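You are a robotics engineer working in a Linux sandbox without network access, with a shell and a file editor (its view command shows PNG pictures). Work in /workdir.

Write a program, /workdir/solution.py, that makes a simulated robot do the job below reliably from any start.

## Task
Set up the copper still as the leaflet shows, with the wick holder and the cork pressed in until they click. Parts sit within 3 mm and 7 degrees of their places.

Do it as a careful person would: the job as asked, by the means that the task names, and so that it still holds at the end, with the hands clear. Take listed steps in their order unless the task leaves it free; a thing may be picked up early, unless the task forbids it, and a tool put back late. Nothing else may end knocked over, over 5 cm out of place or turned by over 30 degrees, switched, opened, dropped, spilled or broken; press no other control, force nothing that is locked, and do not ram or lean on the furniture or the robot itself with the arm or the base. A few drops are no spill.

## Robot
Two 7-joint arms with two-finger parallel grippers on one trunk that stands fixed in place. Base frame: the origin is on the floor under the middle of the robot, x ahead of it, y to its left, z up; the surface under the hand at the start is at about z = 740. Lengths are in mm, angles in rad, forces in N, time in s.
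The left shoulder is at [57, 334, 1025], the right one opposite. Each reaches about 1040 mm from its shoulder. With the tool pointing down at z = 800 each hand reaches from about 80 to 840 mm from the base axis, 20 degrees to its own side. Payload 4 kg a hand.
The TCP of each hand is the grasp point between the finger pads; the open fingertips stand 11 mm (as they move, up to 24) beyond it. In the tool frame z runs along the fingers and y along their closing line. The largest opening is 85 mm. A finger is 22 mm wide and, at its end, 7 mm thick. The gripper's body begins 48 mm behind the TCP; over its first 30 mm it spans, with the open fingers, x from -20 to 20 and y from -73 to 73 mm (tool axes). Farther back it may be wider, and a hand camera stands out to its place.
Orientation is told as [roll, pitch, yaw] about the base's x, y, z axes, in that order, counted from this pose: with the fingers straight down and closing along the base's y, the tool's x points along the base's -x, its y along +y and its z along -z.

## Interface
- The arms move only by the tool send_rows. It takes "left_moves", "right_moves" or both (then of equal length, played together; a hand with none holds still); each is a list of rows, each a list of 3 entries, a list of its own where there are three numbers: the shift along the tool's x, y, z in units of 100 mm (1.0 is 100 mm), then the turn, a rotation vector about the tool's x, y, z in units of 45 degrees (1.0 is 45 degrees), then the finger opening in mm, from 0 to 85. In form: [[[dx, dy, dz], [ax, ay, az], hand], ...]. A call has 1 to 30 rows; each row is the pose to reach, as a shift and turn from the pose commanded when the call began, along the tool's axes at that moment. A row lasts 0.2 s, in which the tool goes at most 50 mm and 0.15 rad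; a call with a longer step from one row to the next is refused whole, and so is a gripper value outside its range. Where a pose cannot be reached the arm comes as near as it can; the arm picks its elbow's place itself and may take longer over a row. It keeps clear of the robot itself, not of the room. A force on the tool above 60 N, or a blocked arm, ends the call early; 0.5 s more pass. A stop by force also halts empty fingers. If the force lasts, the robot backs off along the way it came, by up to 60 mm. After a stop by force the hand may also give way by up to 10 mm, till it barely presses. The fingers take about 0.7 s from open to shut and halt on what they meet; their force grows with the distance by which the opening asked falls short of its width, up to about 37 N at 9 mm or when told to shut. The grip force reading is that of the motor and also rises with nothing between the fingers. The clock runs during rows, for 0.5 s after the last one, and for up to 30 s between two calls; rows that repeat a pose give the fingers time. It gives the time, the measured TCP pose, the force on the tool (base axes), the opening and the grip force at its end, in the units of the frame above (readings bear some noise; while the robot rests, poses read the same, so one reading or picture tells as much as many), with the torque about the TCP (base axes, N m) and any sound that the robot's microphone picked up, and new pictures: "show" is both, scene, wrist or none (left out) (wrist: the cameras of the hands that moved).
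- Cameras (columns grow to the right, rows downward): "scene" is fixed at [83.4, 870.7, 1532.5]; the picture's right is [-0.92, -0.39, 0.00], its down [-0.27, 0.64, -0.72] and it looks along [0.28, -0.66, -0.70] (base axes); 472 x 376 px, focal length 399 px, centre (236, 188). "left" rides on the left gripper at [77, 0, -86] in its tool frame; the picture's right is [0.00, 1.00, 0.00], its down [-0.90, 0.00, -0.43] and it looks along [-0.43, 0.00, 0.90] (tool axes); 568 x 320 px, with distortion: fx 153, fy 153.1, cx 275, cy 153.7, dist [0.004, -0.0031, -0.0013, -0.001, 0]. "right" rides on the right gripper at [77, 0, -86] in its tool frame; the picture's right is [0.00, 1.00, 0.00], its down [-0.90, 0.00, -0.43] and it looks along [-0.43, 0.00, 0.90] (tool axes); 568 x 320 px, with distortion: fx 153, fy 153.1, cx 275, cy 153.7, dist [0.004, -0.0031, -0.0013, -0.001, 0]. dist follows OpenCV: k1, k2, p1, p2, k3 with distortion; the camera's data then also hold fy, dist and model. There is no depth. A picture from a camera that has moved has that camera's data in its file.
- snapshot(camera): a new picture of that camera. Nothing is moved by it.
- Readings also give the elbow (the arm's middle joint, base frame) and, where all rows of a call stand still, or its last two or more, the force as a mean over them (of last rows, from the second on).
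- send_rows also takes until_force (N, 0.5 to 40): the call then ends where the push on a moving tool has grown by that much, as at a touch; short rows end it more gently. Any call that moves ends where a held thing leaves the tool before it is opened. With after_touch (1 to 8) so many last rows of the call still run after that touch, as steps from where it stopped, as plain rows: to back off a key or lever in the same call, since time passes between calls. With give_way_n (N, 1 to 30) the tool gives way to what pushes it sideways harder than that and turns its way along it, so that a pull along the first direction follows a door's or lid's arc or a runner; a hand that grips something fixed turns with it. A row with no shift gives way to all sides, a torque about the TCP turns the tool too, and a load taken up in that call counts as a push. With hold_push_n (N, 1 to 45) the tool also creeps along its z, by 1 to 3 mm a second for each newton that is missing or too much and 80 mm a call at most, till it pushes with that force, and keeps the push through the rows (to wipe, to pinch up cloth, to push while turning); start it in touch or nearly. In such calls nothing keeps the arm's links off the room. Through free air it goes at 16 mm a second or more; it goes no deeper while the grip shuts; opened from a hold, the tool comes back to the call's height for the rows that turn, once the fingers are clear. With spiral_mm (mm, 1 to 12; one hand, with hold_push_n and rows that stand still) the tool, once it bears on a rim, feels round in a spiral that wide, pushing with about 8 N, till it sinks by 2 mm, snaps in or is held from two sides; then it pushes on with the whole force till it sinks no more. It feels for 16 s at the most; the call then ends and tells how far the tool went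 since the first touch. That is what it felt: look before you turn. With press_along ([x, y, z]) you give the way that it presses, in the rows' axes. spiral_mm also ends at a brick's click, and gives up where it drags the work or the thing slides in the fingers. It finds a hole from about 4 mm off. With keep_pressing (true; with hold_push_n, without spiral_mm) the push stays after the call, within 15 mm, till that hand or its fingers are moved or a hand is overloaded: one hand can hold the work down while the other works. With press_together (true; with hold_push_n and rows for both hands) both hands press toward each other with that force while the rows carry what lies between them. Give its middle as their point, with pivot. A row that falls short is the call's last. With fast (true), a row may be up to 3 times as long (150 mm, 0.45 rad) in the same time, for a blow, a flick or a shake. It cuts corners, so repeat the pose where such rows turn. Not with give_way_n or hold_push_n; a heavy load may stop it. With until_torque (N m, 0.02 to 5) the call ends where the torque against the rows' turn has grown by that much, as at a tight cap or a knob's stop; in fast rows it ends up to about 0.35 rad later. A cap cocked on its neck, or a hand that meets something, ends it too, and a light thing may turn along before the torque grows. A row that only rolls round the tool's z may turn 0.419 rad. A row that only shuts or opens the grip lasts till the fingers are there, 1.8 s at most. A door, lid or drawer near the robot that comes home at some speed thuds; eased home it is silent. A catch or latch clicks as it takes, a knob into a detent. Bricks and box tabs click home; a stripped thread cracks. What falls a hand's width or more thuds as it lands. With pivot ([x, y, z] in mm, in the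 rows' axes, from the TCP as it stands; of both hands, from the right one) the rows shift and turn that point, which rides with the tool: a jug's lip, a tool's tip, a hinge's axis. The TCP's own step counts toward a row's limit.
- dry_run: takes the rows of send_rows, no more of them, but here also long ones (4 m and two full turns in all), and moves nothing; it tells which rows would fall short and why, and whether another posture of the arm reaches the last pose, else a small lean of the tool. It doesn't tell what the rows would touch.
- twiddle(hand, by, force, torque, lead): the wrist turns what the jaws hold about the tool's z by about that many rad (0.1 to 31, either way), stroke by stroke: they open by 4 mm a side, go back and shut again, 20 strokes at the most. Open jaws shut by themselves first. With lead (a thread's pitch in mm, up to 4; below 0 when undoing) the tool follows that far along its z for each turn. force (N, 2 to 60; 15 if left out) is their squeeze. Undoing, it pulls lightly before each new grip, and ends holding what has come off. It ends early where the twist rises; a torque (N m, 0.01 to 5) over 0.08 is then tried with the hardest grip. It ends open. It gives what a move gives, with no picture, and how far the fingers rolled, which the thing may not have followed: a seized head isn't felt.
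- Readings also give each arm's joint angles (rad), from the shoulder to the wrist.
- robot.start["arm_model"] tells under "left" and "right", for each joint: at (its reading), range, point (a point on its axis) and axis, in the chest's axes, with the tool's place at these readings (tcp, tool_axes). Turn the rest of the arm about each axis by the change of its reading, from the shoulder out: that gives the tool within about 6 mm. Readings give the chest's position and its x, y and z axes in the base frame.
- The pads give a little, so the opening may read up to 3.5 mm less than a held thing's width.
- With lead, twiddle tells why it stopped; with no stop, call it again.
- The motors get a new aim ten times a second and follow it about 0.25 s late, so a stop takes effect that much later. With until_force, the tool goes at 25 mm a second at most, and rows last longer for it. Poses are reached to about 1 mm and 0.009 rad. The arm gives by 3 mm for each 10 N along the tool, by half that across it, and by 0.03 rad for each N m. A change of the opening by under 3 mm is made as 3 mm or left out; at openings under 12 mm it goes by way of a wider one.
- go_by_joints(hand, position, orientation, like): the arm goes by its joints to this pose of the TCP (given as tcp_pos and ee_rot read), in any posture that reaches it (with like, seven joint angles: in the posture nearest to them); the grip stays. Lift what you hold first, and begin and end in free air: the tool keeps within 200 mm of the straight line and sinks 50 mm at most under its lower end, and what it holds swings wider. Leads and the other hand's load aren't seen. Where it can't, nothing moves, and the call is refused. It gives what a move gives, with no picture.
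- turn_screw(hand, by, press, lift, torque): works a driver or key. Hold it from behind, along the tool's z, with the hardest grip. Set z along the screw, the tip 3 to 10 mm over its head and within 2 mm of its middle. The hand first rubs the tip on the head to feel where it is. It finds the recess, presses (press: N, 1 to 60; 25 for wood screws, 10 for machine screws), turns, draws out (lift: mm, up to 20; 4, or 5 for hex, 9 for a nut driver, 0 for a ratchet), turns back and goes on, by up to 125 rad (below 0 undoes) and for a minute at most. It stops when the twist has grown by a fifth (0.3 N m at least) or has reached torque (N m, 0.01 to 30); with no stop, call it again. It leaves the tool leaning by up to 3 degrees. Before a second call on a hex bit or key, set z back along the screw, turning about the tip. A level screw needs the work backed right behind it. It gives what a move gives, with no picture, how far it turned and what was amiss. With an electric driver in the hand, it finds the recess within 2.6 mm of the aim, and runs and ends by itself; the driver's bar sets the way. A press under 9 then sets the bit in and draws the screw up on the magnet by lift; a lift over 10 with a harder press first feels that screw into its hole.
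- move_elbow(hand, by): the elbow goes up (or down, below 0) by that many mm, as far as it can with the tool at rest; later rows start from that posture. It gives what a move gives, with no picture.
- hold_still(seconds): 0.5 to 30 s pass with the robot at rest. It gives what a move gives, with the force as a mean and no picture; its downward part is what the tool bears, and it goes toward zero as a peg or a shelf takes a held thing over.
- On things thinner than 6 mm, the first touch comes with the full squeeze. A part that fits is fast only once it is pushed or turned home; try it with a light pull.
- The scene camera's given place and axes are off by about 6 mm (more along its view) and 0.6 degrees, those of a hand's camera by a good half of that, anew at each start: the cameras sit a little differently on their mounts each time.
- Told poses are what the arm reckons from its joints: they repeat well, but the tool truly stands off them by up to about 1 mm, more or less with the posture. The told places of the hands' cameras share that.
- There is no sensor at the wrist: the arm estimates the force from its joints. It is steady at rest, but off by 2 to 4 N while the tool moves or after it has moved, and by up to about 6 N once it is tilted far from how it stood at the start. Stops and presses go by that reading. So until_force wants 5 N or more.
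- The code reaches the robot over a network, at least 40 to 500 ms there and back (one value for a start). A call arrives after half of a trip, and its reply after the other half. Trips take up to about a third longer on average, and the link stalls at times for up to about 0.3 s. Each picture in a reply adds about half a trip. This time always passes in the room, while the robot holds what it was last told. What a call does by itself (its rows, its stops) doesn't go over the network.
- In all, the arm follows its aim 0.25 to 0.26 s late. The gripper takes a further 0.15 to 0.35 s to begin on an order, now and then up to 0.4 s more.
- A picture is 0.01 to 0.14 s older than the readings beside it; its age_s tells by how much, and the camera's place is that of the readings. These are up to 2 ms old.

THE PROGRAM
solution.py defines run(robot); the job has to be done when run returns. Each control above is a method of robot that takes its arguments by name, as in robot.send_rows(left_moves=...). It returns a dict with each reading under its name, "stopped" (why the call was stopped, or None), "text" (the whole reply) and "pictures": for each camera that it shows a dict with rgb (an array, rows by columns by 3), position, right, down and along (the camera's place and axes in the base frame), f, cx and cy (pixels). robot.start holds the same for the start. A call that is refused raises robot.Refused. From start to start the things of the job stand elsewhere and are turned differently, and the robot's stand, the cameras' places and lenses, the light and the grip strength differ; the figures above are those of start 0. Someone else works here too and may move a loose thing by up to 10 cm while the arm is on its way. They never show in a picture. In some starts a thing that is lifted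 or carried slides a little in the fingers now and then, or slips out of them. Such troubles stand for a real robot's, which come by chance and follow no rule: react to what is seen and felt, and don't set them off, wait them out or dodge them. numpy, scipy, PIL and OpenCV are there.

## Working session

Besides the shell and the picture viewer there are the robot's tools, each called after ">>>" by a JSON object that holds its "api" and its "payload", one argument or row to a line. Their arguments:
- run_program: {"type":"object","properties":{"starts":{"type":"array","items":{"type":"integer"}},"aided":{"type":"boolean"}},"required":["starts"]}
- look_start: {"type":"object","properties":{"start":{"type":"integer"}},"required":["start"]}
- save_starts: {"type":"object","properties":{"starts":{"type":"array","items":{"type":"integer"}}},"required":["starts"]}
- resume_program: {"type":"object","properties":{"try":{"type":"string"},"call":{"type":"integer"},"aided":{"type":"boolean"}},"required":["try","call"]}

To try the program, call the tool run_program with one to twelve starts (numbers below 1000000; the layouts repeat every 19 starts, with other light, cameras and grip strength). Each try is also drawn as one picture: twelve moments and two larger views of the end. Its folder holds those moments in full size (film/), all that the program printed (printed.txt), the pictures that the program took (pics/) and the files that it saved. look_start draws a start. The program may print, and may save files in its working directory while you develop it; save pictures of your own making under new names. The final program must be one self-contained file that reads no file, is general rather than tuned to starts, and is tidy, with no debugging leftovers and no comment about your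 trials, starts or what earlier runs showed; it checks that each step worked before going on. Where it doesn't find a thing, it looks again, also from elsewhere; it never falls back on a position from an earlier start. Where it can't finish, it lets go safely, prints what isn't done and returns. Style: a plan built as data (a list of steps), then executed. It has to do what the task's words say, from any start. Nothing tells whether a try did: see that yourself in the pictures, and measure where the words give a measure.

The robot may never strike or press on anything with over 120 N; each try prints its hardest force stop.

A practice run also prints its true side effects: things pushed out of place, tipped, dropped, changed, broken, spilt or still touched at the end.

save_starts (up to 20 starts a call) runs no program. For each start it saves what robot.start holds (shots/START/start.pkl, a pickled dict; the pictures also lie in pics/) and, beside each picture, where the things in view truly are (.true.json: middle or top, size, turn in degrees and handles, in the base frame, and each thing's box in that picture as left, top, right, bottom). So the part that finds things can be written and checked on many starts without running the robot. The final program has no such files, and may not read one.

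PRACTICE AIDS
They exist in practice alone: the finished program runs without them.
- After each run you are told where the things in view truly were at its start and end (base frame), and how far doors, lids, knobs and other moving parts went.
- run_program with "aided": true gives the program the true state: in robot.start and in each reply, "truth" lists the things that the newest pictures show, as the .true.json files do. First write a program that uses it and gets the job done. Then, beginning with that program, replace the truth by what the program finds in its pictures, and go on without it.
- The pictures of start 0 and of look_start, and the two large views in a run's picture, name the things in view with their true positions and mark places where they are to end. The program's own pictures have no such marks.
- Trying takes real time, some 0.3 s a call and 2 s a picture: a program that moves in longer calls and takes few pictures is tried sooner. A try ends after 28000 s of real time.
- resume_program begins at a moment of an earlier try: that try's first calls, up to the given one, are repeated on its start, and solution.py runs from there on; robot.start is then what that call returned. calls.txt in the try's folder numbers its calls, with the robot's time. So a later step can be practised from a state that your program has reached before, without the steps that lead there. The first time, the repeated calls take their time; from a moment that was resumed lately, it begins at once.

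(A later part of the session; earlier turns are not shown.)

```bash
cd /workdir && cat src/80_plan.py src/85_build.py
```

```text
# ---------------------------------------------------------------- the plan

@dataclass(frozen=True)
class Step:
    """A part, the things that take it, where its origin ends on the board, and how deep the hand brings it
    into them.  drop: how far it slides on by itself, where the fingers have no room to follow."""
    part: str
    onto: tuple
    seat: tuple
    depth: float
    clicks: bool = False
    drop: float = 0.0


ATTEMPTS = 12      # at each step

PLAN = [
    Step("lamp", ("board",), (BOILER_X, 0, 18), 3.5),
    Step("flask", ("board",), (COOLER_X, 0, 18), 3.5),
    Step("wick holder", ("lamp",), (BOILER_X, 0, 37), 8, clicks=True),
    Step("funnel", ("flask",), (COOLER_X, 0, 56), 12),
    *[Step(leg, ("board",), tuple(socket), 12) for leg, socket in zip(LEGS, thirds(52, BOILER_X, 20))],
    Step("trivet", ("board", *LEGS), (BOILER_X, 0, 72), 12),
    Step("tripod", ("board",), (COOLER_X, 0, 18), 8),
    Step("boiler", ("trivet",), (BOILER_X, 0, 76), 8),
    Step("can", ("tripod",), (COOLER_X, 0, 102), 8),
    Step("sieve", ("boiler",), (BOILER_X, 0, 131), 14),
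    Step("coil", ("can",), (COOLER_X, 0, 92), 12, drop=8),
    Step("column", ("boiler",), (BOILER_X, 0, 135), 10),
    Step("lid", ("coil",), (COOLER_X, 0, 190), 28),
    Step("basket", ("column",), (BOILER_X, 0, 153), 38),
    Step("dome", ("column",), (BOILER_X, 0, 181), 10),
    Step("pipe", ("dome", "coil"), (5, 0, 209), 10),
    Step("cork", ("pipe",), (BOILER_X, 0, 258), 9, clicks=True),
    Step("thermometer", ("cork",), (BOILER_X, 0, 258), 22)]


# ---------------------------------------------------------------- handling the parts

PROUD = 3.0      # how far a part that has not clicked yet stands above its seat, roughly


def mouth_of(thing):
    """The piece of a thing that takes the next part, and the middle of its top in the thing's frame."""
    piece = PIPE_HEAD if thing.shape is PIPE else thing.shape
    return piece, np.r_[piece.lathes[0].origin[:2], piece.points[:, 2].max()]


class Builder(Crew):
    """Carries out the steps of the plan."""

    def __init__(self, robot):
        super().__init__(robot)
        self.plan = None      # the newest transfer
        self.relayed = set()      # the parts that have been set down on their way
        self.shaken = []      # the fitted parts that another one has got stuck on

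    def nominal(self, name):
        return self.room.things["board"].pose @ pose(next(step.seat for step in PLAN if step.part == name))

    # -- looking closely

    def sight(self, thing, shape, shots, turns, span):
        """Corrects a thing's pose by pictures of it or of a piece of it; tells whether it shows there."""
        place, support = fit_widely(shape, thing.pose, shots, self.others(thing), turns, span)
        note("sight", thing.name, round(support, 2), place[:3, 3] - thing.pose[:3, 3], round(np.degrees(turn_vector(place[:3, :3] @ thing.pose[:3, :3].T)[2]), 1), show=[(thing.name, place)], shots=len(shots))  # DEV
        if support > 0.3:
            thing.put(place)
        return support > 0.3

    def sight_board(self, hand, shot):
        board = self.room.things["board"]
        place, support = max((fit(BOARD, board.pose, [shot], (slack, slack, 2, 0, 0, slack / 300), self.others(board), spreads)
                              for slack, spreads in ((3, NARROW), (8, (9, *WIDE)))),
                             key=itemgetter(1))
        note("sight", "board", round(support, 2), place[:3, 3] - board.pose[:3, 3], round(np.degrees(wrap(yaw_of(place) - yaw_of(board.pose))), 1), show=[("board", place)])  # DEV
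        if support < 0.3:
            self.find_board(hand)
            raise Trouble("the board has been moved")
        self.move_board(place)

    def mind_neighbours(self, shot):
        self.take_stock([shot])
        if self.room.missing:
            raise Trouble(f"the {' and the '.join(self.room.missing)} got out of place")

    def locate(self, hand, thing, facing):
        """Looks at a loose thing and its neighbours from close above, and corrects its pose."""
        top = np.r_[thing.middle[:2], thing.body.high[2]]
        shots = [hand.look_at(top, 110 + thing.shape.reach / 2, slant, facing) for slant in (0.0, 0.55)]
        if not self.sight(thing, thing.shape, shots, KINDS[thing.name].period_at(thing.pose) > 0, 6):
            self.lose(thing)
        self.mind_neighbours(shots[0])

    def measure(self, hand, step, facing):
        """The pose in which a part fits the things that are to take it, as this hand's camera sees them."""
        if "board" in step.onto:
            shot = hand.look_at(carry(self.room.things["board"].pose, (*step.seat[:2], 25)), 140, 0.0, facing)
            self.sight_board(hand, shot)
            self.mind_neighbours(shot)
            return self.nominal(step.part)
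        should, are = [], []
        for parent in (self.room.things[name] for name in step.onto):
            piece, mouth = mouth_of(parent)
            shot = hand.look_at(carry(parent.pose, mouth), 140, 0.0, facing)
            self.sight_board(hand, shot)
            self.mind_neighbours(shot)
            if not self.sight(parent, piece, [shot], False, 3):
                self.inspect(hand, parent)
            should.append(carry(self.nominal(parent.name), mouth) * (1, 1, 0))
            are.append(carry(parent.pose, mouth) * (1, 1, 0))
            note("parent", parent.name, (are[-1] - should[-1])[:2])  # DEV
        centre, off = np.mean(should, 0), np.mean(are, 0) - np.mean(should, 0)
        yaw = np.cross(should - centre, np.subtract(are, should))[:, 2].sum() / (np.square(should - centre).sum() + 1)
        return moved(self.nominal(step.part), np.r_[off, UP * yaw], centre)

    def inspect(self, hand, thing, proud=0.0):
        """Makes sure that a thing sits where it was fitted, or stands proud of there by so much,
        if need be from more sides; corrects its pose."""
        hand.take_turn()
        shots, turns = [hand.look()], KINDS[thing.name].period > 0
        for slant, yaw, enough in ((0.0, 0.0, 0.5), (0.6, 1.5, 0.48), (0.6, -1.5, 0.42)):
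            top = np.r_[thing.middle[:2], thing.body.high[2]]
            shots.append(hand.look_at(top, 125, slant, heading_of(shots[0].tool) + yaw))
            if not slant:
                self.sight_board(hand, shots[-1])
            for slack, spreads in ((2, NARROW), (4, WIDE)):
                place, support = fit(thing.shape, shifted(thing.pose, UP * proud), shots,
                                     (slack, slack, 2, 0.04, 0.04, slack / 40 * turns), self.others(thing), spreads)
                off = carry(place, thing.shape.middle) - thing.middle
                note("inspect", round(support, 2), "moved", off, "off", place[:3, 3] - self.nominal(thing.name)[:3, 3], "tilt", round(np.degrees(tilt_of(place)), 1), show=[(thing.name, place)], shots=len(shots))  # DEV
                if support > enough and np.hypot(*off[:2]) < 3.5 and abs(off[2] - proud) < 5 and tilt_of(place) < 0.09:
                    thing.put(pose(thing.pose[:3, 3] + off * (1, 1, 0), yaw=yaw_of(place)))
                    return
        self.fitted.remove(thing.name)
        thing.put(place)
        if support < enough:
            self.lose(thing)
        raise Trouble(f"the {thing.name} does not sit in its place")

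    # -- taking

    def hold_out(self, thing, plan):
        """One hand takes a part and holds it upright high above the table, where the other one has a good look at it."""
        hand = plan.hand
        self.pick(thing, plan)
        hand.travel(plan.end.place @ inverse(hand.hold))
        hand.stand_by()
        shots = [hand.other.look_at(thing.middle, 150, slant, hand.side * yaw) for slant, yaw in ((0.7, 0.4), (0.7, 1.6), (0, 1))]
        starts = [thing.pose, hand.pose @ inverse(plan.hold.tool)]
        starts += [start @ pose((x, 0, z)) for start in starts for x in (-7, 7) for z in (-7, 7)]
        place, support = max((fit(thing.shape, start, shots, (4, 4, 4, 0.15, 0.15, 0.15), self.others(thing), WIDE)
                              for start in starts), key=itemgetter(1))
        note("held out", round(support, 2), (inverse(thing.pose) @ place)[:3, 3], np.degrees(turn_vector((inverse(thing.pose) @ place)[:3, :3])), show=[(thing.name, place)], shots=3)  # DEV
        if support < 0.3:
            raise Trouble(f"the {thing.name} does not show in the {hand.name} hand")
        thing.put(place)

    def outline_way(self, thing, step):
        """The next transfer that brings a thing toward its seat, and whether it gets there with it.  A part that
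        has fallen over is stood up first if it can stand; one that can't be turned so far is turned part way,
        and the pipe, which lies too flat for that, goes from hand to hand."""
        kind, tilt, here = KINDS[thing.name], tilt_of(thing.pose), Site(self.room, thing, thing.pose)
        if kind.stands and tilt > 0.1:
            there, direct = None, plan_tipping(self.hands, thing, here, np.arange(0, 0.7 * kind.brink, 0.3), 12)
        else:
            there = Site(self.room, thing, shifted(self.nominal(step.part), UP * step.drop), step.depth + 28)
            direct = plan_transfer(self.hands, here, there, 12)
        offer = not direct and thing.shape is PIPE and 0.1 < tilt < 2.4 and plan_handover(self.hands, thing, here, there, 24)
        if offer:
            self.hold_out(thing, offer)
            way = direct = plan_transfer([offer.hand.other], Site(self.room, thing, thing.pose), there, 20)
        else:
            awkward = not direct or direct.start.cost > 2 and thing.name not in self.relayed
            way = (awkward and plan_relay(self.hands, thing, here, there, direct.cost + 1 if direct else 22) or direct
                   or plan_tipping(self.hands, thing, here, np.arange(0.6, tilt - 0.4, 0.3), 18))
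        if not way:
            raise Trouble(f"there is no way to take the {thing.name}")
        return way, bool(there) and way is direct

    def choose(self, thing, step):
        """The same, but planned on close views of both its ends."""
        rough, final = self.outline_way(thing, step)
        hand, end = rough.hand, rough.end.place
        if final:
            end = shifted(self.measure(hand, step, heading_of(end @ rough.hold.tool)), UP * step.drop)
        self.locate(hand, thing, heading_of(rough.start.place @ rough.hold.tool))
        plan = plan_transfer([hand], Site(self.room, thing, thing.pose),
                             Site(self.room, thing, end, step.depth + 28 if final else 50), 20)
        if not plan:
            raise Trouble(f"the {thing.name} lies otherwise than it seemed")
        note("plan", "" if final else f"relay{np.degrees(tilt_of(end)):.0f}", plan.hand.name, np.array([plan.hold.cost, plan.start.cost, plan.end.cost]), "tilts", np.degrees([np.pi - tilt_of(b.place @ plan.hold.tool) for b in (plan.start, plan.end)]).round(), "w", plan.hold.width, plan.start.opening, plan.end.opening)  # DEV
        return plan, final

    def pick(self, thing, plan):
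        hand, hold, place = plan.hand, plan.hold, plan.start.place
        tool, hand.opening = place @ hold.tool, plan.start.opening
        hand.travel(hand.clear_above(tool, 20))
        seen, support = fit(thing.shape, place, [hand.look()], 3 * ON_TABLE, self.others(thing))
        note("hover", round(support, 2), (seen[:3, 3] - place[:3, 3]) @ tool[:3, :3], show=[(thing.name, seen)])  # DEV
        if support < 0.2 or np.linalg.norm(seen[:3, 3] - place[:3, 3]) > 4:
            self.lose(thing)
            raise Trouble(f"the {thing.name} has been moved")
        if hand.feel_to(tool, 5, 9) > 2.5:
            hand.rise()
            self.lose(thing)
            raise Trouble(f"the fingers met something on their way to the {thing.name}")
        e0 = (hand.pose[:3, 3] - tool[:3, 3]) @ tool[:3, :3]  # DEV
        hand.grip(0)
        note("grip", e0, (hand.pose[:3, 3] - tool[:3, 3]) @ tool[:3, :3], "gap", round(hand.gap - hold.width, 1), hand.reading("force"))  # DEV
        if not -4.5 < hand.gap - hold.width < 3:
            hand.grip(plan.start.opening)
            hand.rise()
            self.lose(thing)
            raise Trouble(f"the fingers did not get the {thing.name}")
        planned, seen = inverse(hold.tool), inverse(hand.pose) @ shifted(place, (seen - place)[:3, 3] / 2)
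        miss = np.r_[carry(seen, hold.pivot) - carry(planned, hold.pivot), turn_vector(seen[:3, :3] @ planned[:3, :3].T)]
        hand.hold = moved(planned, miss * (1, 0, 1, 0, 1, 0), carry(planned, hold.pivot))      # the pads align the rest
        hand.load = self.room.things.pop(thing.name, thing)
        self.haunts.setdefault(thing.name, [place, self.nominal(thing.name)])
        self.unracked.add(thing.name)
        self.plan = plan
        note("gripped")  # DEV
        if hand.other.load:
            hand.other.give_way()
        hand.rise()
        self.follow_slip(hand, hand.look())

    def follow_slip(self, hand, shot):
        """Corrects how the load sits in the fingers if a picture shows that it has slid; tells whether it has."""
        thing, plan = hand.load, self.plan
        pull = shot.tool[:3, :3] @ -(plan.start.place @ plan.hold.tool)[2, :3]
        place = slip_of(shot, thing.shape, thing.pose, plan.hold.pivot, pull)
        note("hold", "slid" if place is not None else "", "gap", round(hand.gap - plan.hold.width, 1), show=[(thing.name, thing.pose if place is None else place)])  # DEV
        if place is None:
            return False
        swung = not np.allclose(place[:3, :3], thing.pose[:3, :3])
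        thing.put(place)
        hand.hold = inverse(shot.tool) @ place
        if swung:
            raise Trouble(f"the {thing.name} has swung in the fingers")
        return True

    # -- setting down

    def bring_over(self, hand, place, height):
        """Holds the load above a place, by a height at least; returns the tool's pose for that place."""
        thing = hand.load
        for _ in range(3):
            hand.travel(hand.clear_above(place @ inverse(hand.hold), height))
            shot = hand.look()
            if not self.follow_slip(hand, shot):
                break
        seen = seat_in_fingers(shot, thing.shape, thing.pose, self.plan.hold.pivot, KINDS[thing.name].wide)
        note("aside", (carry(seen, self.plan.hold.pivot) - carry(thing.pose, self.plan.hold.pivot)) @ shot.tool[:3, :3], np.degrees(turn_vector(seen[:3, :3] @ thing.pose[:3, :3].T)) @ shot.tool[:3, :3], show=[(thing.name, seen)])  # DEV
        hand.hold = inverse(shot.tool) @ seen
        return place @ inverse(hand.hold)

    def lower(self, hand, tool, depth, enough, bearable, beyond=5):
        """Lowers the load into what takes it by a depth, till it touches down or the tool is beyond its pose.
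        Where that isn't near enough to the pose it is coaxed on, and where it isn't even bearable
        the way in is felt for.  Returns how far above the pose it ends."""
        hand.feel_to(shifted(tool, UP * (depth + 3)), 5, 9)
        left = hand.feel_to(shifted(tool, -UP * beyond), 1.3, 6) - beyond
        note("insert", "err", (hand.pose[:3, 3] - tool[:3, 3])[:2], "left", round(left, 1), hand.reading("force"), hand.reading("torque") * 100, hand.link.readings["stopped"] is not None)  # DEV
        for remedy, above in ((hand.push, enough), (hand.wiggle, enough), (partial(hand.push, spiral_mm=4), bearable)):
            if depth and left > above:
                t0 = hand.link.readings["t"]  # DEV
                remedy()
                left = hand.pose[2, 3] - tool[2, 3]
                note("wiggle" if remedy == hand.wiggle else "push" if remedy == hand.push else "spiral", hand.pose[:3, 3] - tool[:3, 3], hand.reading("force"), round(hand.link.readings["t"] - t0), said(hand.link.readings))  # DEV
        return left

    def let_go(self, hand, berth):
        thing, hand.load = hand.load, None
        thing.put(berth.place)
        self.room.add(thing)
        hand.grip(berth.opening)
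        hand.rise()

    def set_down(self, hand, berth):
        """Leaves the load at a place on the table or in a rack.  The fingers open wide if it may topple."""
        depth = 10 * (carry(berth.place, hand.load.shape.points)[:, 2].min() > TABLE + 5)
        tool = self.bring_over(hand, berth.place, 15)
        self.lower(hand, tool, depth, 2.5, 4)
        self.let_go(hand, replace(berth, opening=85) if tilt_of(berth.place) > 0.1 and hand.has_room(tool, 85) else berth)

    def put_back(self, hand):
        """Leaves the load where it was taken or, if that can't be, on an open spot; as it hangs if it has swung."""
        hand.take_turn()
        thing, start = hand.load, self.plan.start
        swung = np.linalg.norm(turn_vector((self.plan.hold.tool @ hand.hold)[:3, :3])) > 0.25
        lay, spots = carry(start.place, thing.shape.points), free_spots(self.room, thing)
        places = [start.place] if lay[:, 2].min() < TABLE + 25 and not swung else []
        for way, spot, yaw in itertools.product([thing.pose] if swung else [start.place, thing.pose], spots, range(6)):
            place = pose(rotation=turn(UP * yaw) @ way[:3, :3])
            points = carry(place, thing.shape.points)
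            places.append(shifted(place, np.r_[spot - points.mean(0)[:2], TABLE - points[:, 2].min()]))
        for place in places:
            tool = place @ inverse(hand.hold)
            if hand.has_room(tool, start.opening) and hand.route(hand.clear_above(tool, 15), 10):
                note("TROUBLE", "put back", "swung" * bool(swung))  # DEV
                self.set_down(hand, replace(start, place=place))
                return
        raise Trouble(f"there is no place for the {thing.name}")

    # -- fitting

    def insert(self, hand, step, berth):
        """Brings the load into its seat and, if it is one that clicks, tries to press it home at once."""
        thing, tool = hand.load, self.bring_over(hand, berth.place, step.depth + 4)
        if not hand.has_room(shifted(tool, UP * 2 * step.clicks), berth.opening):
            raise Trouble(f"the {step.part} has slid too far in the fingers")
        enough, bearable = (5.0, step.depth - 1.5) if step.clicks else np.minimum((2.5, 7), 0.55 * step.depth)
        left = self.lower(hand, tool, step.depth, enough, bearable, 0 if step.drop else 5)
        if left > bearable:
            self.shaken += step.onto
            raise Trouble(f"the {step.part} does not go in")
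        if step.clicks:
            hand.bear_down(32, left + 4)
        off = (self.nominal(step.part) - berth.place)[:3, 3] * (1, 1, 0)
        off = unit(off) * min(np.linalg.norm(off), 2.5)
        if np.linalg.norm(off) > 0.5:      # so that the play of the joints does not add up
            hand.send([shifted(hand.aim, off)] * 2)
            note("centre", off[:2], hand.reading("force"))  # DEV
        self.fitted.append(thing.name)
        self.let_go(hand, replace(berth, place=shifted(berth.place, off - UP * step.drop)))

    def press(self, hand, thing):
        """Pushes a part home with the fingertips, which shut a little above its shoulder."""
        shoulder, hand.opening = carry(thing.pose, KINDS[thing.name].grips[0].end), 24
        for lean, yaw in itertools.product((0, 0.2, -0.2, 0.4, -0.4), np.array([0, 1, -1, 2, -2, 3, -3, 4, -4, 6]) * np.pi / 6):
            axes, height = tool_axes(heading_of(hand.aim) + yaw + hand.failures, lean), 7.5 + 8 * abs(lean)
            tool = pose(shoulder + UP * height - axes[:, 2] * fingertip(0), axes)
            if hand.ease(hand.chain.posture(shifted(tool, UP * 20))) > LEEWAY + 0.1 and hand.has_room(tool, 24):
                break
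        else:
            raise Trouble(f"the {thing.name} is out of reach")
        hand.travel(hand.clear_above(tool, 15))
        if hand.feel_to(tool, 3, 7) < 2:
            hand.grip(0)
            note("press", round(hand.gap, 1), lean, hand.reading("force"))  # DEV
            hand.bear_down(42, height + 2)
            hand.grip(24)
        hand.rise()

    def fetch(self, step):
        """Brings a part into its seat, or else to where it can be taken better."""
        thing = self.room.things[step.part]
        if tilt_of(thing.pose) > 0.1:
            self.examine(thing)
        if (np.abs(thing.pose - self.nominal(step.part))[:3, 3] < (3, 3, 2)).all() and tilt_of(thing.pose) < 0.09:
            self.fitted.append(thing.name)
            return
        plan, final = self.choose(thing, step)
        self.pick(thing, plan)
        if final:
            self.insert(plan.hand, step, plan.end)
        else:
            self.relayed.add(thing.name)
            self.set_down(plan.hand, plan.end)

    def confirm(self, step, clicks):
        """Makes sure that a part sits in its seat, and presses it home if it should have clicked and has not."""
        hand, thing = self.plan.hand, self.room.things[step.part]
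        if step.clicks and self.link.clicks == clicks:
            self.inspect(hand, thing, PROUD)
            self.press(hand, thing)
            if self.link.clicks == clicks:
                raise Trouble(f"the {step.part} does not click")
        self.inspect(hand, thing)

    def set_right(self):
        """After a mishap: frees the hands, finds what has gone astray, and checks what may have been pulled out."""
        for hand in self.hands:
            if not hand.is_parked and (hand.adrift or hand.clearance(hand.aim, hand.boxes()) < ROOMY):
                hand.rise()
            if hand.load:
                self.put_back(hand)
        self.seek()
        while self.shaken:
            name = self.shaken.pop()
            if name in self.fitted:
                self.inspect(self.plan.hand, self.room.things[name])

    def carry_out(self, step):
        note("STEP", step.part)  # DEV
        trouble, clicks = Trouble(f"the {step.part} does not get to its place"), self.link.clicks
        for hand in self.hands:
            hand.failures = 0
        for _ in range(ATTEMPTS):
            try:
                self.set_right()
                for earlier in PLAN[:PLAN.index(step)]:
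                    if earlier.part not in self.fitted:
                        self.carry_out(earlier)
                if step.part not in self.room.things:
                    self.room.missing[self.rack_of(step.part)], self.room.floor = None, TABLE + TALLEST
                    self.seek()
                if step.part not in self.room.things:
                    trouble = Trouble(f"the {step.part} is not to be found")
                    break
                if step.part not in self.fitted:
                    self.fetch(step)
                if step.part in self.fitted:
                    return self.confirm(step, clicks)
            except Trouble as reason:
                trouble = reason
                for hand in self.hands:
                    hand.failures += not hand.is_parked
                note("TROUBLE", reason)  # DEV
        raise trouble

    def withdraw(self):
        """Puts down what a hand still holds and takes both away from the table."""
        for hand in sorted(self.hands, key=lambda hand: hand.is_parked):
            if self.room and not hand.is_parked:
                for action in (hand.rise, lambda: hand.load and self.put_back(hand), hand.park):
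                    with contextlib.suppress(Trouble):
                        action()


def run(robot):
    builder = Builder(robot)
    try:
        builder.survey()
        for step in PLAN:
            builder.carry_out(step)
        print("The still is set up.")
    except Trouble as reason:
        print(f"Given up, as {reason}. Not fitted:", ", ".join(step.part for step in PLAN if step.part not in builder.fitted))
    finally:
        builder.withdraw()
```

```bash
cd /workdir && cat src/60_hand.py
```

```text
# ---------------------------------------------------------------- arms

WRIST = np.array([0.0, 0.0, -310.0])      # where the wrist's axes meet, in the tool's frame
ROOMY = 10.0                              # the clearance that is kept on the way
LEEWAY = 0.2                              # the angle that is kept from the joints' ends


class Chain:
    """An arm's joints, to foresee its postures."""

    def __init__(self, model, chest):
        self.rest, self.limits = np.array(model["at"]), np.array(model["range"])
        self.points, self.axes = np.array(model["point"]) + chest, unit(model["axis"])
        self.tool = pose(np.array(model["tcp"]) + chest, np.array(model["tool_axes"]).T)
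        self.shoulder = np.r_[self.points[0, :2], self.points[1, 2]]
        self.upper, self.lower = np.linalg.norm(self.points[[3, 5]] - self.points[[1, 3]], axis=1)

    def forward(self, joints):
        """The tool's pose, and a point on each joint's axis with that axis."""
        rotation, shift, points, axes = np.eye(3), np.zeros(3), [], []
        for point, axis, angle in zip(self.points, self.axes, joints - self.rest):
            points.append(rotation @ point + shift)
            axes.append(rotation @ axis)
            rotation = rotation @ turn(axis * angle)
            shift = points[-1] - rotation @ point
        return pose(shift, rotation) @ self.tool, np.array(points), np.array(axes)

    def spine(self, joints):
        return self.forward(joints)[1][[1, 3, 5, 6]]

    def in_reach(self, goal):
        return 265 < np.linalg.norm(carry(goal, WRIST) - self.shoulder) < self.upper + self.lower - 16

    def step(self, joints, goal, free=1.0):
        """The least change of the free joints that brings the tool to a goal close by, or None."""
        for _ in range(10):
            tool, points, axes = self.forward(joints)
            miss = np.r_[(goal[:3, 3] - tool[:3, 3]) / 300, cv2.Rodrigues(goal[:3, :3] @ tool[:3, :3].T)[0][:, 0]]
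            if np.linalg.norm(miss) < 3e-3:
                return joints
            rates = np.vstack([np.cross(axes, tool[:3, 3] - points).T / 300, axes.T]) * free
            change = rates.T @ np.linalg.solve(rates @ rates.T + 1e-4 * np.eye(6), miss)
            joints = joints + change / max(1, 2 * np.abs(change).max())
        return None

    def posture(self, goal):
        """The joints that bring the tool to the goal with the elbow straight up, or None."""
        if not self.in_reach(goal):
            return None
        out = carry(goal, WRIST) - self.shoulder
        a, b, c = self.upper, self.lower, np.linalg.norm(out)
        pitch = np.arccos(out[2] / c) - np.arccos((a * a + c * c - b * b) / (2 * a * c))
        bend = np.arccos((c * c - a * a - b * b) / (2 * a * b))
        joints = np.array([np.arctan2(out[1], out[0]) * self.axes[0, 2], pitch, 0, bend, 0, 0, 0])
        tool, _, axes = self.forward(joints)
        joints[4] = angle_about(axes[4], np.cross(axes[5], tool[:3, 2]), goal[:3, 2])
        joints[5] = np.arccos(np.clip(tool[:3, 2] @ goal[:3, 2], -1, 1))
        tool, _, axes = self.forward(joints)
        joints[6] = angle_about(axes[6], tool[:3, 0], goal[:3, 0])
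        joints = self.step(joints, goal, np.arange(7) != 2)
        return None if joints is None else wrap(joints)

    def arc(self, postures, goal, pace):
        """The tool's poses, row by row, on an even way of the joints through these postures."""
        tools = [self.forward(joints)[0] for a, b in zip(postures, postures[1:])
                 for joints in np.linspace(a, b, int(np.abs(b - a).max() / 0.1) + 2)[1:]]
        tools = [self.forward(postures[0])[0], *tools[:-1], goal]
        return [p for a, b in zip(tools, tools[1:]) for p in between(a, b, pace - 6, 0.12)]

    def leeway(self, joints):
        """The least angle that is left to any joint's end.  A stretched elbow, a wrist that is stretched or bent
        backward and an upper arm that stands upright and twisted count as such, as they may swing round."""
        if joints is None:
            return -1.0
        return min((joints - self.limits[:, 0]).min(), (self.limits[:, 1] - joints).min(),
                   joints[3] - 0.15, joints[5] - 0.1, 2.1 - abs(joints[4]), 0.7 + 2 * abs(joints[1]) - abs(joints[2]))


def between(start, goal, pace, swing=0.14, least=1):
    """Evenly spaced poses after the start up to the goal, at most a pace and a swing apart."""
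    shift, spin = goal[:3, 3] - start[:3, 3], turn_vector(goal[:3, :3] @ start[:3, :3].T)
    count = int(np.ceil(max(np.linalg.norm(shift) / pace, np.linalg.norm(spin) / swing, least)))
    return [pose(start[:3, 3] + shift * s, turn(spin * s) @ start[:3, :3])
            for s in np.arange(1, count + 1) / count]


def sweep(start, goal, corners_on_way, yaw, pace):
    """Poses from the start over some points to the goal, resting a row at each of them.  The tool turns
    on the legs that are not upright, going round the vertical by the given yaw."""
    points = np.array([start[:3, 3], *corners_on_way, goal[:3, 3]])
    legs = np.diff(points, axis=0)
    level = np.linalg.norm(legs[:, :2], axis=1) + 1e-3 * (np.arange(len(legs)) == len(legs) // 2)
    marks = np.r_[0, np.cumsum(level) / level.sum()]
    lean = turn_vector(turn(-UP * yaw) @ goal[:3, :3] @ start[:3, :3].T)
    poses = []
    for point, leg, before, after in zip(points, legs, marks, marks[1:]):
        count = np.ceil(max(np.linalg.norm(leg) / pace, (after - before) * np.linalg.norm(UP * yaw + lean) / 0.125))
        for s in np.arange(1, count + 1) / max(count, 1):
            share = before + s * (after - before)
            poses.append(pose(point + s * leg, turn(UP * yaw * share) @ turn(lean * share) @ start[:3, :3]))
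        poses += poses[-1:] * int(count > 0)
    return poses[:-1] or [goal]


class Link:
    """The robot, the newest of its readings, and how many clicks it has heard."""

    def __init__(self, robot):
        self.robot, self.readings, self.clicks = robot, robot.start, 0

    def call(self, control, **arguments):
        try:
            reply = getattr(self.robot, control)(**arguments)
        except self.robot.Refused as reason:
            raise Refusal(f"{control} was refused: {reason}") from reason
        if "left_tcp_pos" in reply:
            self.readings = reply
        self.clicks += any(sound in str(reply.get("heard")) for sound in ("snap", "click"))
        return reply


class Hand:
    """One arm with its gripper and camera.  It moves only while the other one is parked or stands by."""

    def __init__(self, link, name):
        self.link, self.name, self.mount = link, name, Mount()
        self.side = 1 if name == "left" else -1
        self.chain = Chain(link.readings["arm_model"][name], np.array(link.readings["chest position"]))
        self.aim, self.opening = self.pose, 85.0
        self.room = self.other = None
        self.load = self.hold = None      # the thing in the fingers, and its pose in the tool's frame
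        self.home = pose((345, 55 + 345 * self.side, 1070), tool_axes(self.side * np.pi / 2))
        self.aloft = self.chain.posture(self.home) * (1, 0, 0, 0, 0, 0, 1) + (0, 0, 0, 1.35, 0, 0.45, 0)
        spine = np.vstack([self.chain.spine(self.aloft), self.chain.forward(self.aloft)[0][:3, 3]])
        self.parked = Obstacle(np.vstack([np.linspace(a, b, 12) for a, b in zip(spine, spine[1:])]), 75)
        self.foot = Obstacle(self.chain.shoulder + np.outer(np.arange(-300, 30, 30), UP), 60)
        self.is_parked = self.adrift = False
        self.failures = 0      # at the present step

    def reading(self, what):
        return np.array(self.link.readings[f"{self.name}_{what}"], float)

    @property
    def pose(self):
        return pose(self.reading("tcp_pos"),
                    Rotation.from_euler("xyz", self.reading("ee_rot")).as_matrix() @ tool_axes(0))

    @property
    def gap(self):
        return float(self.reading("finger_gap"))

    # -- what is in the way

    def boxes(self):
        """Boxes round the hand: with its load, which may slide a little, or else at the opening
        that it has and the one that it is to have."""
        boxes = [finger_boxes(self.gap), HAND_BOXES]
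        if self.load:
            points = self.load.shape.points
            for slab in np.array_split(carry(self.hold, points[np.argsort(points[:, 2])]), 3):
                boxes.append([[slab.min(0) - (7, 0, 0), slab.max(0) + (7, 0, 9)]])
        elif abs(self.opening - self.gap) > 3:
            boxes.append(finger_boxes(self.opening))
        return np.vstack(boxes)

    def clearance(self, tool, boxes, floor=None):
        obstacles = [*self.room.bodies(), self.other.parked, self.other.foot, self.foot]
        return self.room.clearance(tool, boxes, obstacles, floor or self.room.floor)

    def has_room(self, tool, opening):
        """Whether the hand itself can be at a pose and open there."""
        boxes = np.vstack([finger_boxes(self.gap), finger_boxes(opening), HAND_BOXES])
        return self.clearance(tool, boxes, TABLE - 1) > -1 and self.ease(self.chain.posture(tool)) > LEEWAY / 2

    def ease(self, joints, margin=5.0):
        """The leeway of a posture; below 0 if the arm comes within the margin of something in it."""
        leeway, obstacles = self.chain.leeway(joints), [*self.room.bodies(), self.other.parked]
        if leeway > 0 and self.room.arm_clearance(self.chain.spine(joints), obstacles) < margin:
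            return -1.0
        return leeway

    def passable(self, poses, margin):
        """Whether the hand can go through these poses from where it is.  Straight above the way's ends
        it keeps the margin, or the room that it has at them; from there on more and more."""
        boxes, joints = self.boxes(), self.reading("joint angles")
        if not all(map(self.chain.in_reach, poses[2:])):
            return False
        ends = [(end, min(margin, self.clearance(end, boxes) - 1)) for end in (self.aim, poses[-1])]
        for p in (p for a, b in zip([self.aim, *poses], poses) for p in between(a, b, 2 * ROOMY)):
            needs = [least + np.linalg.norm((p - end)[:2, 3]) / 8 + 15 * np.linalg.norm((p - end)[:3, :3])
                     for end, least in ends]
            if self.clearance(p, boxes) < min(ROOMY, *needs):
                return False
        least = min(LEEWAY / 2, self.ease(joints) - 0.02)
        for p in poses:
            joints = self.chain.step(joints, p)
            if joints is None or self.ease(joints) < least:
                return False
        return True

    def route(self, goal, patience=0):
        """Rows that lead to the goal, as low and as short as there is room for, or None."""
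        there = self.chain.posture(goal)
        if there is None:
            return None
        here, start = self.reading("joint angles"), self.aim
        swing = (there - here) @ (1, 0, -1, 0, 0, 0, 1) * self.chain.axes[0, 2]      # roughly the turn about the vertical
        yaw = swing + wrap(heading_of(goal) - heading_of(start) - swing)
        a, b = start[:3, 3], goal[:3, 3]
        top = max(a[2], b[2])
        ways = [[]] + [[(*a[:2], top + up), (*b[:2], top + up)] for up in (0, 35, 70, 120, 180)]
        chance, pace = np.random.default_rng(0), 36 if self.load else 46
        detours, postures = [], [there]
        for _ in range(patience):
            bearing, out = self.side * chance.uniform(-1.1, 0.5), chance.uniform(300, 580)
            hub = (*(self.chain.shoulder[:2] + out * np.array([np.cos(bearing), np.sin(bearing)])),
                   chance.uniform(860, 1130))
            detours.append([a + UP * chance.choice([0, 30, 70]), hub, b + UP * chance.choice([0, 30, 70])])
            postures.append((here + there) / 2 + chance.normal((0, -0.3, 0, 0, 0, 0, 0), 0.25))
        detours.sort(key=lambda way: np.linalg.norm(np.diff([a, *way, b], axis=0), axis=1).sum())
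        for margin in (ROOMY, 2.0):
            for poses in itertools.chain((sweep(start, goal, way, yaw, pace) for way in ways + detours),
                                         (self.chain.arc([here, via, there], goal, pace) for via in postures)):
                if self.passable(poses, margin):
                    return poses
        return None

    # -- moving

    def send(self, poses, **options):
        """One call of rows.  Returns the reply; "done" in it tells that no stop or limit cut it short."""
        steps = [inverse(self.aim) @ p for p in poses]
        rows = [[(s[:3, 3] / 100).tolist(), (turn_vector(s[:3, :3]) / (np.pi / 4)).tolist(), float(self.opening)]
                for s in steps]
        reply = self.link.call("send_rows", **{f"{self.name}_moves": rows}, **options)
        reply["done"] = not reply["stopped"] and "out of reach" not in reply["text"]
        if reply["done"]:
            self.aim = poses[-1]
        elif "until_force" in options:
            way = unit((poses[-1] - self.aim)[:3, 3])
            self.aim = shifted(self.aim, way * (way @ (self.pose - self.aim)[:3, 3]))
        else:
            self.aim = self.pose
        self.adrift |= not reply["done"]
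        self.mind_load(reply)
        return reply

    def mind_load(self, reply):
        thing = self.load
        if thing:
            thing.put(self.pose @ self.hold)
            if "left the tool" in (reply["stopped"] or "") or self.gap < 2.5:
                self.load = None
                self.room.lose(thing)
                raise Trouble(f"the {thing.name} slipped out of the fingers")

    def follow(self, poses):
        """Through these poses, with more rows where a joint would have to hurry and the elbow might stray."""
        joints, rows = self.reading("joint angles"), []
        for before, after in zip([self.aim, *poses], poses):
            then = self.chain.step(joints, after)
            then = joints if then is None else then
            rows += between(before, after, 49, 0.149, np.clip(np.abs(then - joints).max() / 0.17, 1, 4))
            joints = then
        for row in range(0, len(rows), 23):
            reply = self.send(rows[row:row + 23])
            if not reply["done"]:
                raise Trouble(f"the {self.name} arm was stopped: {reply['stopped'] or 'out of reach'}")

    def feel_to(self, goal, pace, force):
        """Straight toward a pose till the push grows by that force; returns how far above it the tool is."""
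        poses = between(self.aim, goal, pace)
        for row in range(0, len(poses), 30):
            if not self.send(poses[row:row + 30], until_force=force)["done"]:
                break
        return self.pose[2, 3] - goal[2, 3]

    def clear_above(self, tool, least=0.0):
        """The lowest pose straight above a tool's from which the hand can travel, or else the roomiest in reach."""
        boxes, tried = self.boxes(), []
        for above in (shifted(tool, UP * up) for up in np.arange(least, 200, 5)):
            if tried and (tried[-1][0] > ROOMY + 2 or self.chain.leeway(self.chain.posture(above)) < LEEWAY / 2):
                break
            tried.append((self.clearance(above, boxes), above))
        return max(tried, key=first)[1]

    def rise(self):
        """Up into free air."""
        goal = self.clear_above(self.aim, 10 + max(0.0, (self.pose - self.aim)[2, 3]))
        self.follow(list(filter(self.chain.in_reach, between(self.aim, goal, 14))))
        if self.adrift:      # after a stop or a push, where the arm is told to be is only roughly known
            self.by_joints(self.aim, self.reading("joint angles"))

    def by_joints(self, goal, like):
        turned_by = Rotation.from_matrix(goal[:3, :3] @ tool_axes(0)).as_euler("xyz")
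        reply = self.link.call("go_by_joints", hand=self.name, position=goal[:3, 3].tolist(),
                               orientation=turned_by.tolist(), like=like.tolist())
        self.aim, self.adrift = self.pose if reply["stopped"] else goal, False
        self.mind_load(reply)

    def settle_elbow(self, goal):
        """To the goal, with the elbow straight up."""
        self.by_joints(goal, self.chain.posture(goal))

    def bear_down(self, force, depth):
        """Presses down, step by step, till the push reaches a force (half of it after a click) or the tool has
        sunk by a depth; then eases off.  The arm yields outward under a push, so it is aimed inward by as much."""
        tool, points, axes = self.chain.forward(self.reading("joint angles"))
        rates = np.cross(axes, tool[:3, 3] - points)
        give = 0.36 * (rates.T @ rates[:, 2]) / (rates[:, 2] @ rates[:, 2]) * (1, 1, 0)      # mm for each N
        start, bottom, clicks, push = self.aim, self.pose[2, 3] - depth, self.link.clicks, 0.0
        for down in np.arange(2, depth + 1.3 * force, 2):
            done = self.send([shifted(start, -UP * down - give * (push + 3))])["done"]
            push = max(self.reading("force")[2], 0)
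            note("bear", down, (self.pose - start)[:3, 3], self.reading("force"), self.link.readings.get("heard") or "")  # DEV
            if not done or self.pose[2, 3] < bottom or push > force / (1 + (self.link.clicks > clicks)):
                break
        self.send(between(self.aim, shifted(start, UP * ((self.aim - start)[2, 3] + 0.6 * push) - 3 * give), 4))
        note("eased", (self.pose - start)[:3, 3], self.reading("force"))  # DEV
        self.adrift = True

    def push(self, poses=None, **options):
        """Presses down lightly, where it stands or while it goes through some poses."""
        reply = self.send(poses or [self.aim] * 10, hold_push_n=8,
                          press_along=(-UP @ self.aim[:3, :3]).tolist(), **options)
        self.aim, self.adrift = self.pose, True
        return reply

    def wiggle(self):
        """Presses lightly while it goes round a small circle and twists to and fro."""
        angles = np.linspace(0, 2 * WHOLE, 25)[1:]
        swell = np.minimum(np.minimum(angles, angles[-1] - angles) / 2, 1)
        motions = [np.array([1.3 * np.cos(a), 1.3 * np.sin(a), 0, 0, 0, 0.02 * np.sin(1.5 * a)]) for a in angles]
        return self.push([moved(self.aim, size * motion, self.load.middle) for motion, size in zip(motions, swell)])

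    def mind_elbow(self, twist=0.5):
        """Brings the elbow up again if it has swung to the side by a twist of the upper arm."""
        if abs(self.reading("joint angles")[2]) > twist:
            if self.clearance(self.aim, self.boxes()) > 2 * ROOMY and self.chain.posture(self.aim) is not None:
                with contextlib.suppress(Refusal):
                    return self.settle_elbow(self.aim)
            self.mind_load(self.link.call("move_elbow", hand=self.name, by=300))

    def go_home(self):
        if np.linalg.norm((self.home - self.aim)[:3, 3]) > 1:
            self.mind_elbow()
            self.follow(self.route(self.home, 100) or between(self.aim, self.home, 20))

    def travel(self, goal):
        """To any pose in free air; where there is no way from here, by way of the home pose."""
        for prepare in (self.take_turn, partial(self.mind_elbow, 0.05), self.go_home, partial(self.mind_elbow, 0.05)):
            prepare()
            poses = self.route(goal, 60)
            if poses:
                self.follow(poses)
                return self.mind_elbow()
        raise Trouble(f"the {self.name} arm finds no free way")

    def park(self):
        """Lifts the arm high above the table, out of the other one's way, unless it stands by."""
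        if not self.is_parked and self.name not in self.room.things:
            self.go_home()
            self.by_joints(self.chain.forward(self.aloft)[0], self.aloft)
            self.is_parked = True

    def stand_by(self):
        """Stays as it is till its next turn, as a thing in the room."""
        spine = carry(inverse(self.pose), self.chain.spine(self.reading("joint angles")))
        pieces = [Block(*box, IRON) for box in np.vstack([finger_boxes(self.gap), HAND_BOXES])]
        pieces += [rod(start, end, 55, IRON) for start, end in zip(spine[1:], spine[2:])]
        self.room.add(Thing(self.name, Shape(*pieces), self.pose))

    def give_way(self):
        """Lets go of what the other hand has taken hold of, and leaves."""
        self.other.stand_by()
        self.take_turn()
        self.load = None
        self.grip(self.gap + 20)
        self.follow(between(self.aim, self.aim @ pose((0, 0, -80)), 10))
        self.park()
        self.other.take_turn()

    def take_turn(self):
        self.other.park()
        self.room.things.pop(self.name, None)
        if self.is_parked:
            self.settle_elbow(self.home)
            self.is_parked = False
        self.mind_elbow()

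    def grip(self, opening):
        self.opening = opening
        return self.send([self.aim])

    # -- looking

    def look(self):
        reply = self.link.call("snapshot", camera=self.name)
        return Shot(reply["pictures"][self.name], self.pose, self.gap, self.mount, bool(self.load))

    def look_at(self, target, distance, slant=0.0, facing=None):
        """A picture of a point from about that distance, along a line about that far off the vertical,
        if it can be had.  facing: the yaw that the line should have."""
        self.take_turn()
        options = []
        for yaw, far, off, steep in itertools.product(
                np.arange(12) * np.pi / 6 + (facing or 0), (1, 1.25, 1.6, 2.1),
                (-0.15, -0.45, 0.1), {slant, -slant, 0.3, -0.3, 0.6, -0.6, 0.9}):
            axes = tool_axes(yaw, steep + off)
            line = turn(UP * yaw) @ (np.sin(steep), 0, -np.cos(steep))
            tool = pose(target - far * distance * line - axes @ CAMERA_AT, axes)
            cost = (2.5 * np.log(far) + 3.5 * abs(abs(steep) - slant) + 0.5 * abs(off + 0.1) + 0.3 * abs(steep + off)
                    + np.linalg.norm(tool[:3, 3] - self.aim[:3, 3]) / 600
                    + (0.12 * (3 - np.trace(axes.T @ self.aim[:3, :3])) if facing is None
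                       else 1.2 * abs(wrap(yaw + np.pi * (steep < 0) - facing))))
            if self.chain.in_reach(tool):
                options.append((cost, tool))
        boxes, tries = self.boxes(), 0
        for _, tool in sorted(options, key=lambda option: option[0]):
            if self.clearance(tool, boxes) > ROOMY + 2 and self.ease(self.chain.posture(tool)) > LEEWAY + 0.1:
                poses, tries = self.route(tool, 10), tries + 1
                if poses:
                    self.follow(poses)
                    self.mind_elbow()
                    return self.look()
                if tries > 12:
                    break
        raise Trouble(f"the {self.name} camera can't get a view")
```

```bash
cd /workdir && cat st.py nv.py cl.py t107.py t112.py mk.sh; cat runs/021_start394/notes.txt | tail -40
```

```text
# a Builder on the fake robot in the state of a note of a run
from t24 import *
from nv import shape_of
def crew_at(run,n0):
    log=readlog(run);n=0
    for name,k,r in log:
        if name=='note':
            if k['state']: st=k['state']
            if n>=n0: break
        else: n+=name!='start'
    f,c=prep(int(run.split('start')[1])%19);s=f.start=log[0][2];f.r.update(s);f.r['stopped']=None
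    for h in c.hands:
        h.chain=f.ch[h.name]=Chain(s['arm_model'][h.name],np.array(s['chest position']));h.settle_elbow(h.home)
    c.know_table(st['table']);R=c.room;R.floor=TABLE+15
    for nm,p in st['things'].items(): R.add(Thing(nm,shape_of(nm),p,8*(nm=='leaflet')))
    for s in PLAN:
        if s.part in R.things and np.linalg.norm((R.things[s.part].pose-c.nominal(s.part))[:3,3])<6: c.fitted.append(s.part);c.unracked.add(s.part)
    return f,c
step_of=lambda n:next(s for s in PLAN if s.part==n)
# python3 nv.py RUN regex [size] [from] [to] [raw]: sheet of the pictures that notes refer to
from vt import *
import re
def shape_of(n): return {'board':BOARD,'leaflet':LEAFLET,'leg rack':LEG_RACK,'pipe rack':PIPE_RACK}.get(n) or KINDS[n].shape
def notes(run):
    log=readlog(run);pics=[];out=[];n=0
    for name,k,r in log:
        if name=='note':
            out.append((n,k,pics[-3:]))
        else:
            n+=name!='start'
            for a,p in r.get('pictures',{}).items():
                if a!='scene': pics.append((a,p,r))
    return out,log
def mkshot(x,k):
    a,p,r=x;s=Shot(p,toolpose(r,a),r[a+'_finger_gap'],Mount(k['state']['fix'][a]));s.arm=a;return s
if __name__=='__main__':
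    ims=[];a=sys.argv;size=float(a[3]) if len(a)>3 else 0;lo,hi=(int(a[4]),int(a[5])) if len(a)>5 else (0,9999)
    for run in a[1].split(','):
      N,log=notes(run)
      for n,k,pics in N:
        if lo<=n<=hi and re.search(a[2],k['line']) and 'show' in k:
            for x in pics[-k.get('shots',1):]:
                s=mkshot(x,k);items=[(shape_of(m),p) for m,p in k['show']];sh,p=items[0]
                sz=size or np.clip(3.2*sh.reach*153/np.linalg.norm(s.eye-carry(p,sh.middle)),50,330)
                im=overlay(s,[] if len(a)>6 else items,carry(p,sh.middle),sz,300)
                cv2.putText(im,run[-2:]+' '+k['line'][:26],(2,12),0,.45,(255,255,255));ims.append(im)
    print(len(ims));sheet(ims[:24],min(6,len(ims)))
# python3 cl.py RUN from to : list calls
from vt import *
log=readlog(sys.argv[1]);n=0;lo,hi=int(sys.argv[2]),int(sys.argv[3])
np.set_printoptions(precision=1,floatmode='fixed')
for name,k,r in log:
    if name=='note':
        if lo<=n<=hi and (len(sys.argv)>4 or k['what']!='hold'): print('   #',k['line'][:130])
        continue
    n+=name!='start'
    if lo<=n<=hi and name!='snapshot':
        h='left' if 'left_moves' in k or k.get('hand')=='left' else 'right';rows=k.get(h+'_moves',[])
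        print(n,name[:6],h[0],len(rows),{a:b for a,b in k.items() if a in('until_force','hold_push_n','spiral_mm')},(np.array(rows[-1][0])*100 if rows else ''),'->',np.array(r[h+'_tcp_pos']),'F',np.array(r[h+'_force']),'g',r[h+'_finger_gap'],'t',r['t'],(r['stopped'] or '')[:45],[l for l in r['text'].split('\n') if l.startswith('heard') or 'reach' in l])
import vt;RS=vt.Shot
from st import *
import nv;nv.Shot=RS
from nv import notes,mkshot
N,log=notes('021_start394')
n,k,pics=[x for x in N if x[0]==433 and x[1]['what']=='examine'][0]
P=k['show'][0][1];L=k['state']['things']['leaflet'];print(L,carry(inverse(L),carry(P,CAN.middle)))
ims=[overlay(mkshot(x,k),[(CAN,P),(LEAFLET,L),(BOARD,k['state']['things']['board'])],carry(P,CAN.middle),260,520) for x in pics];sheet(ims,3)
f,c=crew_at('021_start394',433);th=Thing('can',CAN,P);c.room.add(th)
hull=cv2.convexHull(np.ascontiguousarray(c.room.things['leaflet'].body.points[:,:2]));print(cv2.pointPolygonTest(hull,tuple(map(float,th.middle[:2])),True))
print('gap to leaflet',cKDTree(c.room.things['leaflet'].body.points).query(th.body.points)[0].min())
t=time.time()
try: w,fin=c.outline_way(th,step_of('can'));print(w.hand.name,w.cost,w.hold.cost,w.start.cost,w.end.cost,np.degrees(tilt_of(w.end.place)))
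except Trouble as e: print(e)
print(time.time()-t)
# leaflet refit on the shots of each first seek
from nv import *
for d in sorted(sum((glob.glob('runs/'+p) for p in sys.argv[1:]),[])):
    if 'seek' not in open(d+'/notes.txt').read(): continue
    log=readlog(d[5:]);pics=None;out=[];n=0
    for name,k,r in log:
        if name=='note':
            if k['what']=='TROUBLE': pics=[]
            if k['what']=='seek' and pics and len(pics)>=4:
                S=[mkshot(x,k) for x in pics[:4]];L=k['state']['things']['leaflet'];q,F=leaflet_in(S,L);pics=None
                out.append(f"{q:.2f}{(F-L)[:2,3].round()}{np.degrees(turn_vector(F[:3,:3]@L[:3,:3].T)[2]):.0f}")
                if '394' in d: pickle.dump(F,open('L394.pkl','wb'))
        elif name=='snapshot' and pics is not None: pics.append((k['camera'],r['pictures'][k['camera']],r))
    print(d[14:],*out)
#!/bin/bash
cd /workdir; cat src/*.py dev/rec.py "$@" > solution.py; python3 -m py_compile solution.py
318 insert err [ 0.3 -0.4] left 0.4 [ 0.5 -0.8  1.2] [12.0 -6.0 16.0] True
324 sight board 0.86 [-0.4 -0.3 -0.2] -0.0
324 inspect 0.69 moved [-0.5 -0.3 -0.6] off [-1.1 -0.2 -0.6] tilt 0.7
324 STEP boiler
326 sight board 0.78 [-0.5  0.4 -0.3] -0.0
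326 sight trivet 0.69 [-0.7 -0.4  0.0] 0.0
326 parent trivet [ 0.3 -0.0]
330 sight boiler 0.73 [ 0.7 -1.1  0.0] 0.0
330 plan  left [1.1 0.0 0.3] tilts [0.0 0.0] w 58 73 73
332 hover 0.72 [0.0 0.1 0.0]
334 grip [-0.1  0.3  0.1] [-0.2  0.3  0.0] gap -0.5 [-0.8 -0.9  2.1]
334 gripped
336 hold  gap -0.5
338 slip 0.3 [ 0.0  0.0 -7.0] 0.0
338 hold slid gap -0.8
340 hold  gap -0.8
340 aside [-0.0  0.4  0.0] [0.0 0.0 0.0]
342 insert err [0.6 0.3] left 0.3 [ 0.6  0.2 -1.3] [-12.0   2.0  15.0] True
348 sight board 0.83 [-0.5  0.0 -0.2] -0.0
348 inspect 0.74 moved [1.3 0.9 0.3] off [1.2 1.5 0.3] tilt 0.9
348 STEP can
353 sight board 0.85 [-0.3 -2.1  0.1] -0.8
353 sight tripod 0.7 [0.4 0.0 0.0] 0.0
353 parent tripod [-0.1 -0.3]
357 sight can 0.71 [-1.5  0.7  0.0] 0.0
357 plan  right [0.8 0.0 0.1] tilts [0.0 0.0] w 58.4 73.4 73.4
359 hover 0.79 [-0.0 -0.3  0.0]
361 grip [ 0.0 -0.3 -0.5] [ 0.1 -0.4 -1.0] gap 0.1 [-1.4  0.1  0.9]
361 gripped
363 hold  gap 0.1
364 TROUBLE the can slipped out of the fingers
374 seek can 0.42 [375.2   7.6 795.3] 90.0
384 leaning 0.17 0.18
384 examine can 0.17 [433.3  60.3 795.3] moved [58.0 52.7  0.0] tilt [ 90.0  90.0 122.0]
427 seek can 0.22 [ 672.7 -175.3  787.0] 0.0
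433 leaning 0.49 0.68
433 examine can 0.68 [ 690.2 -199.9  769.0] moved [ 17.5 -24.6 -18.0] tilt [ 0.0 89.0 89.0]
480 TROUBLE not found can
571 TROUBLE not found can
575 END fitted 10 cpu 129 t 1170.2
```

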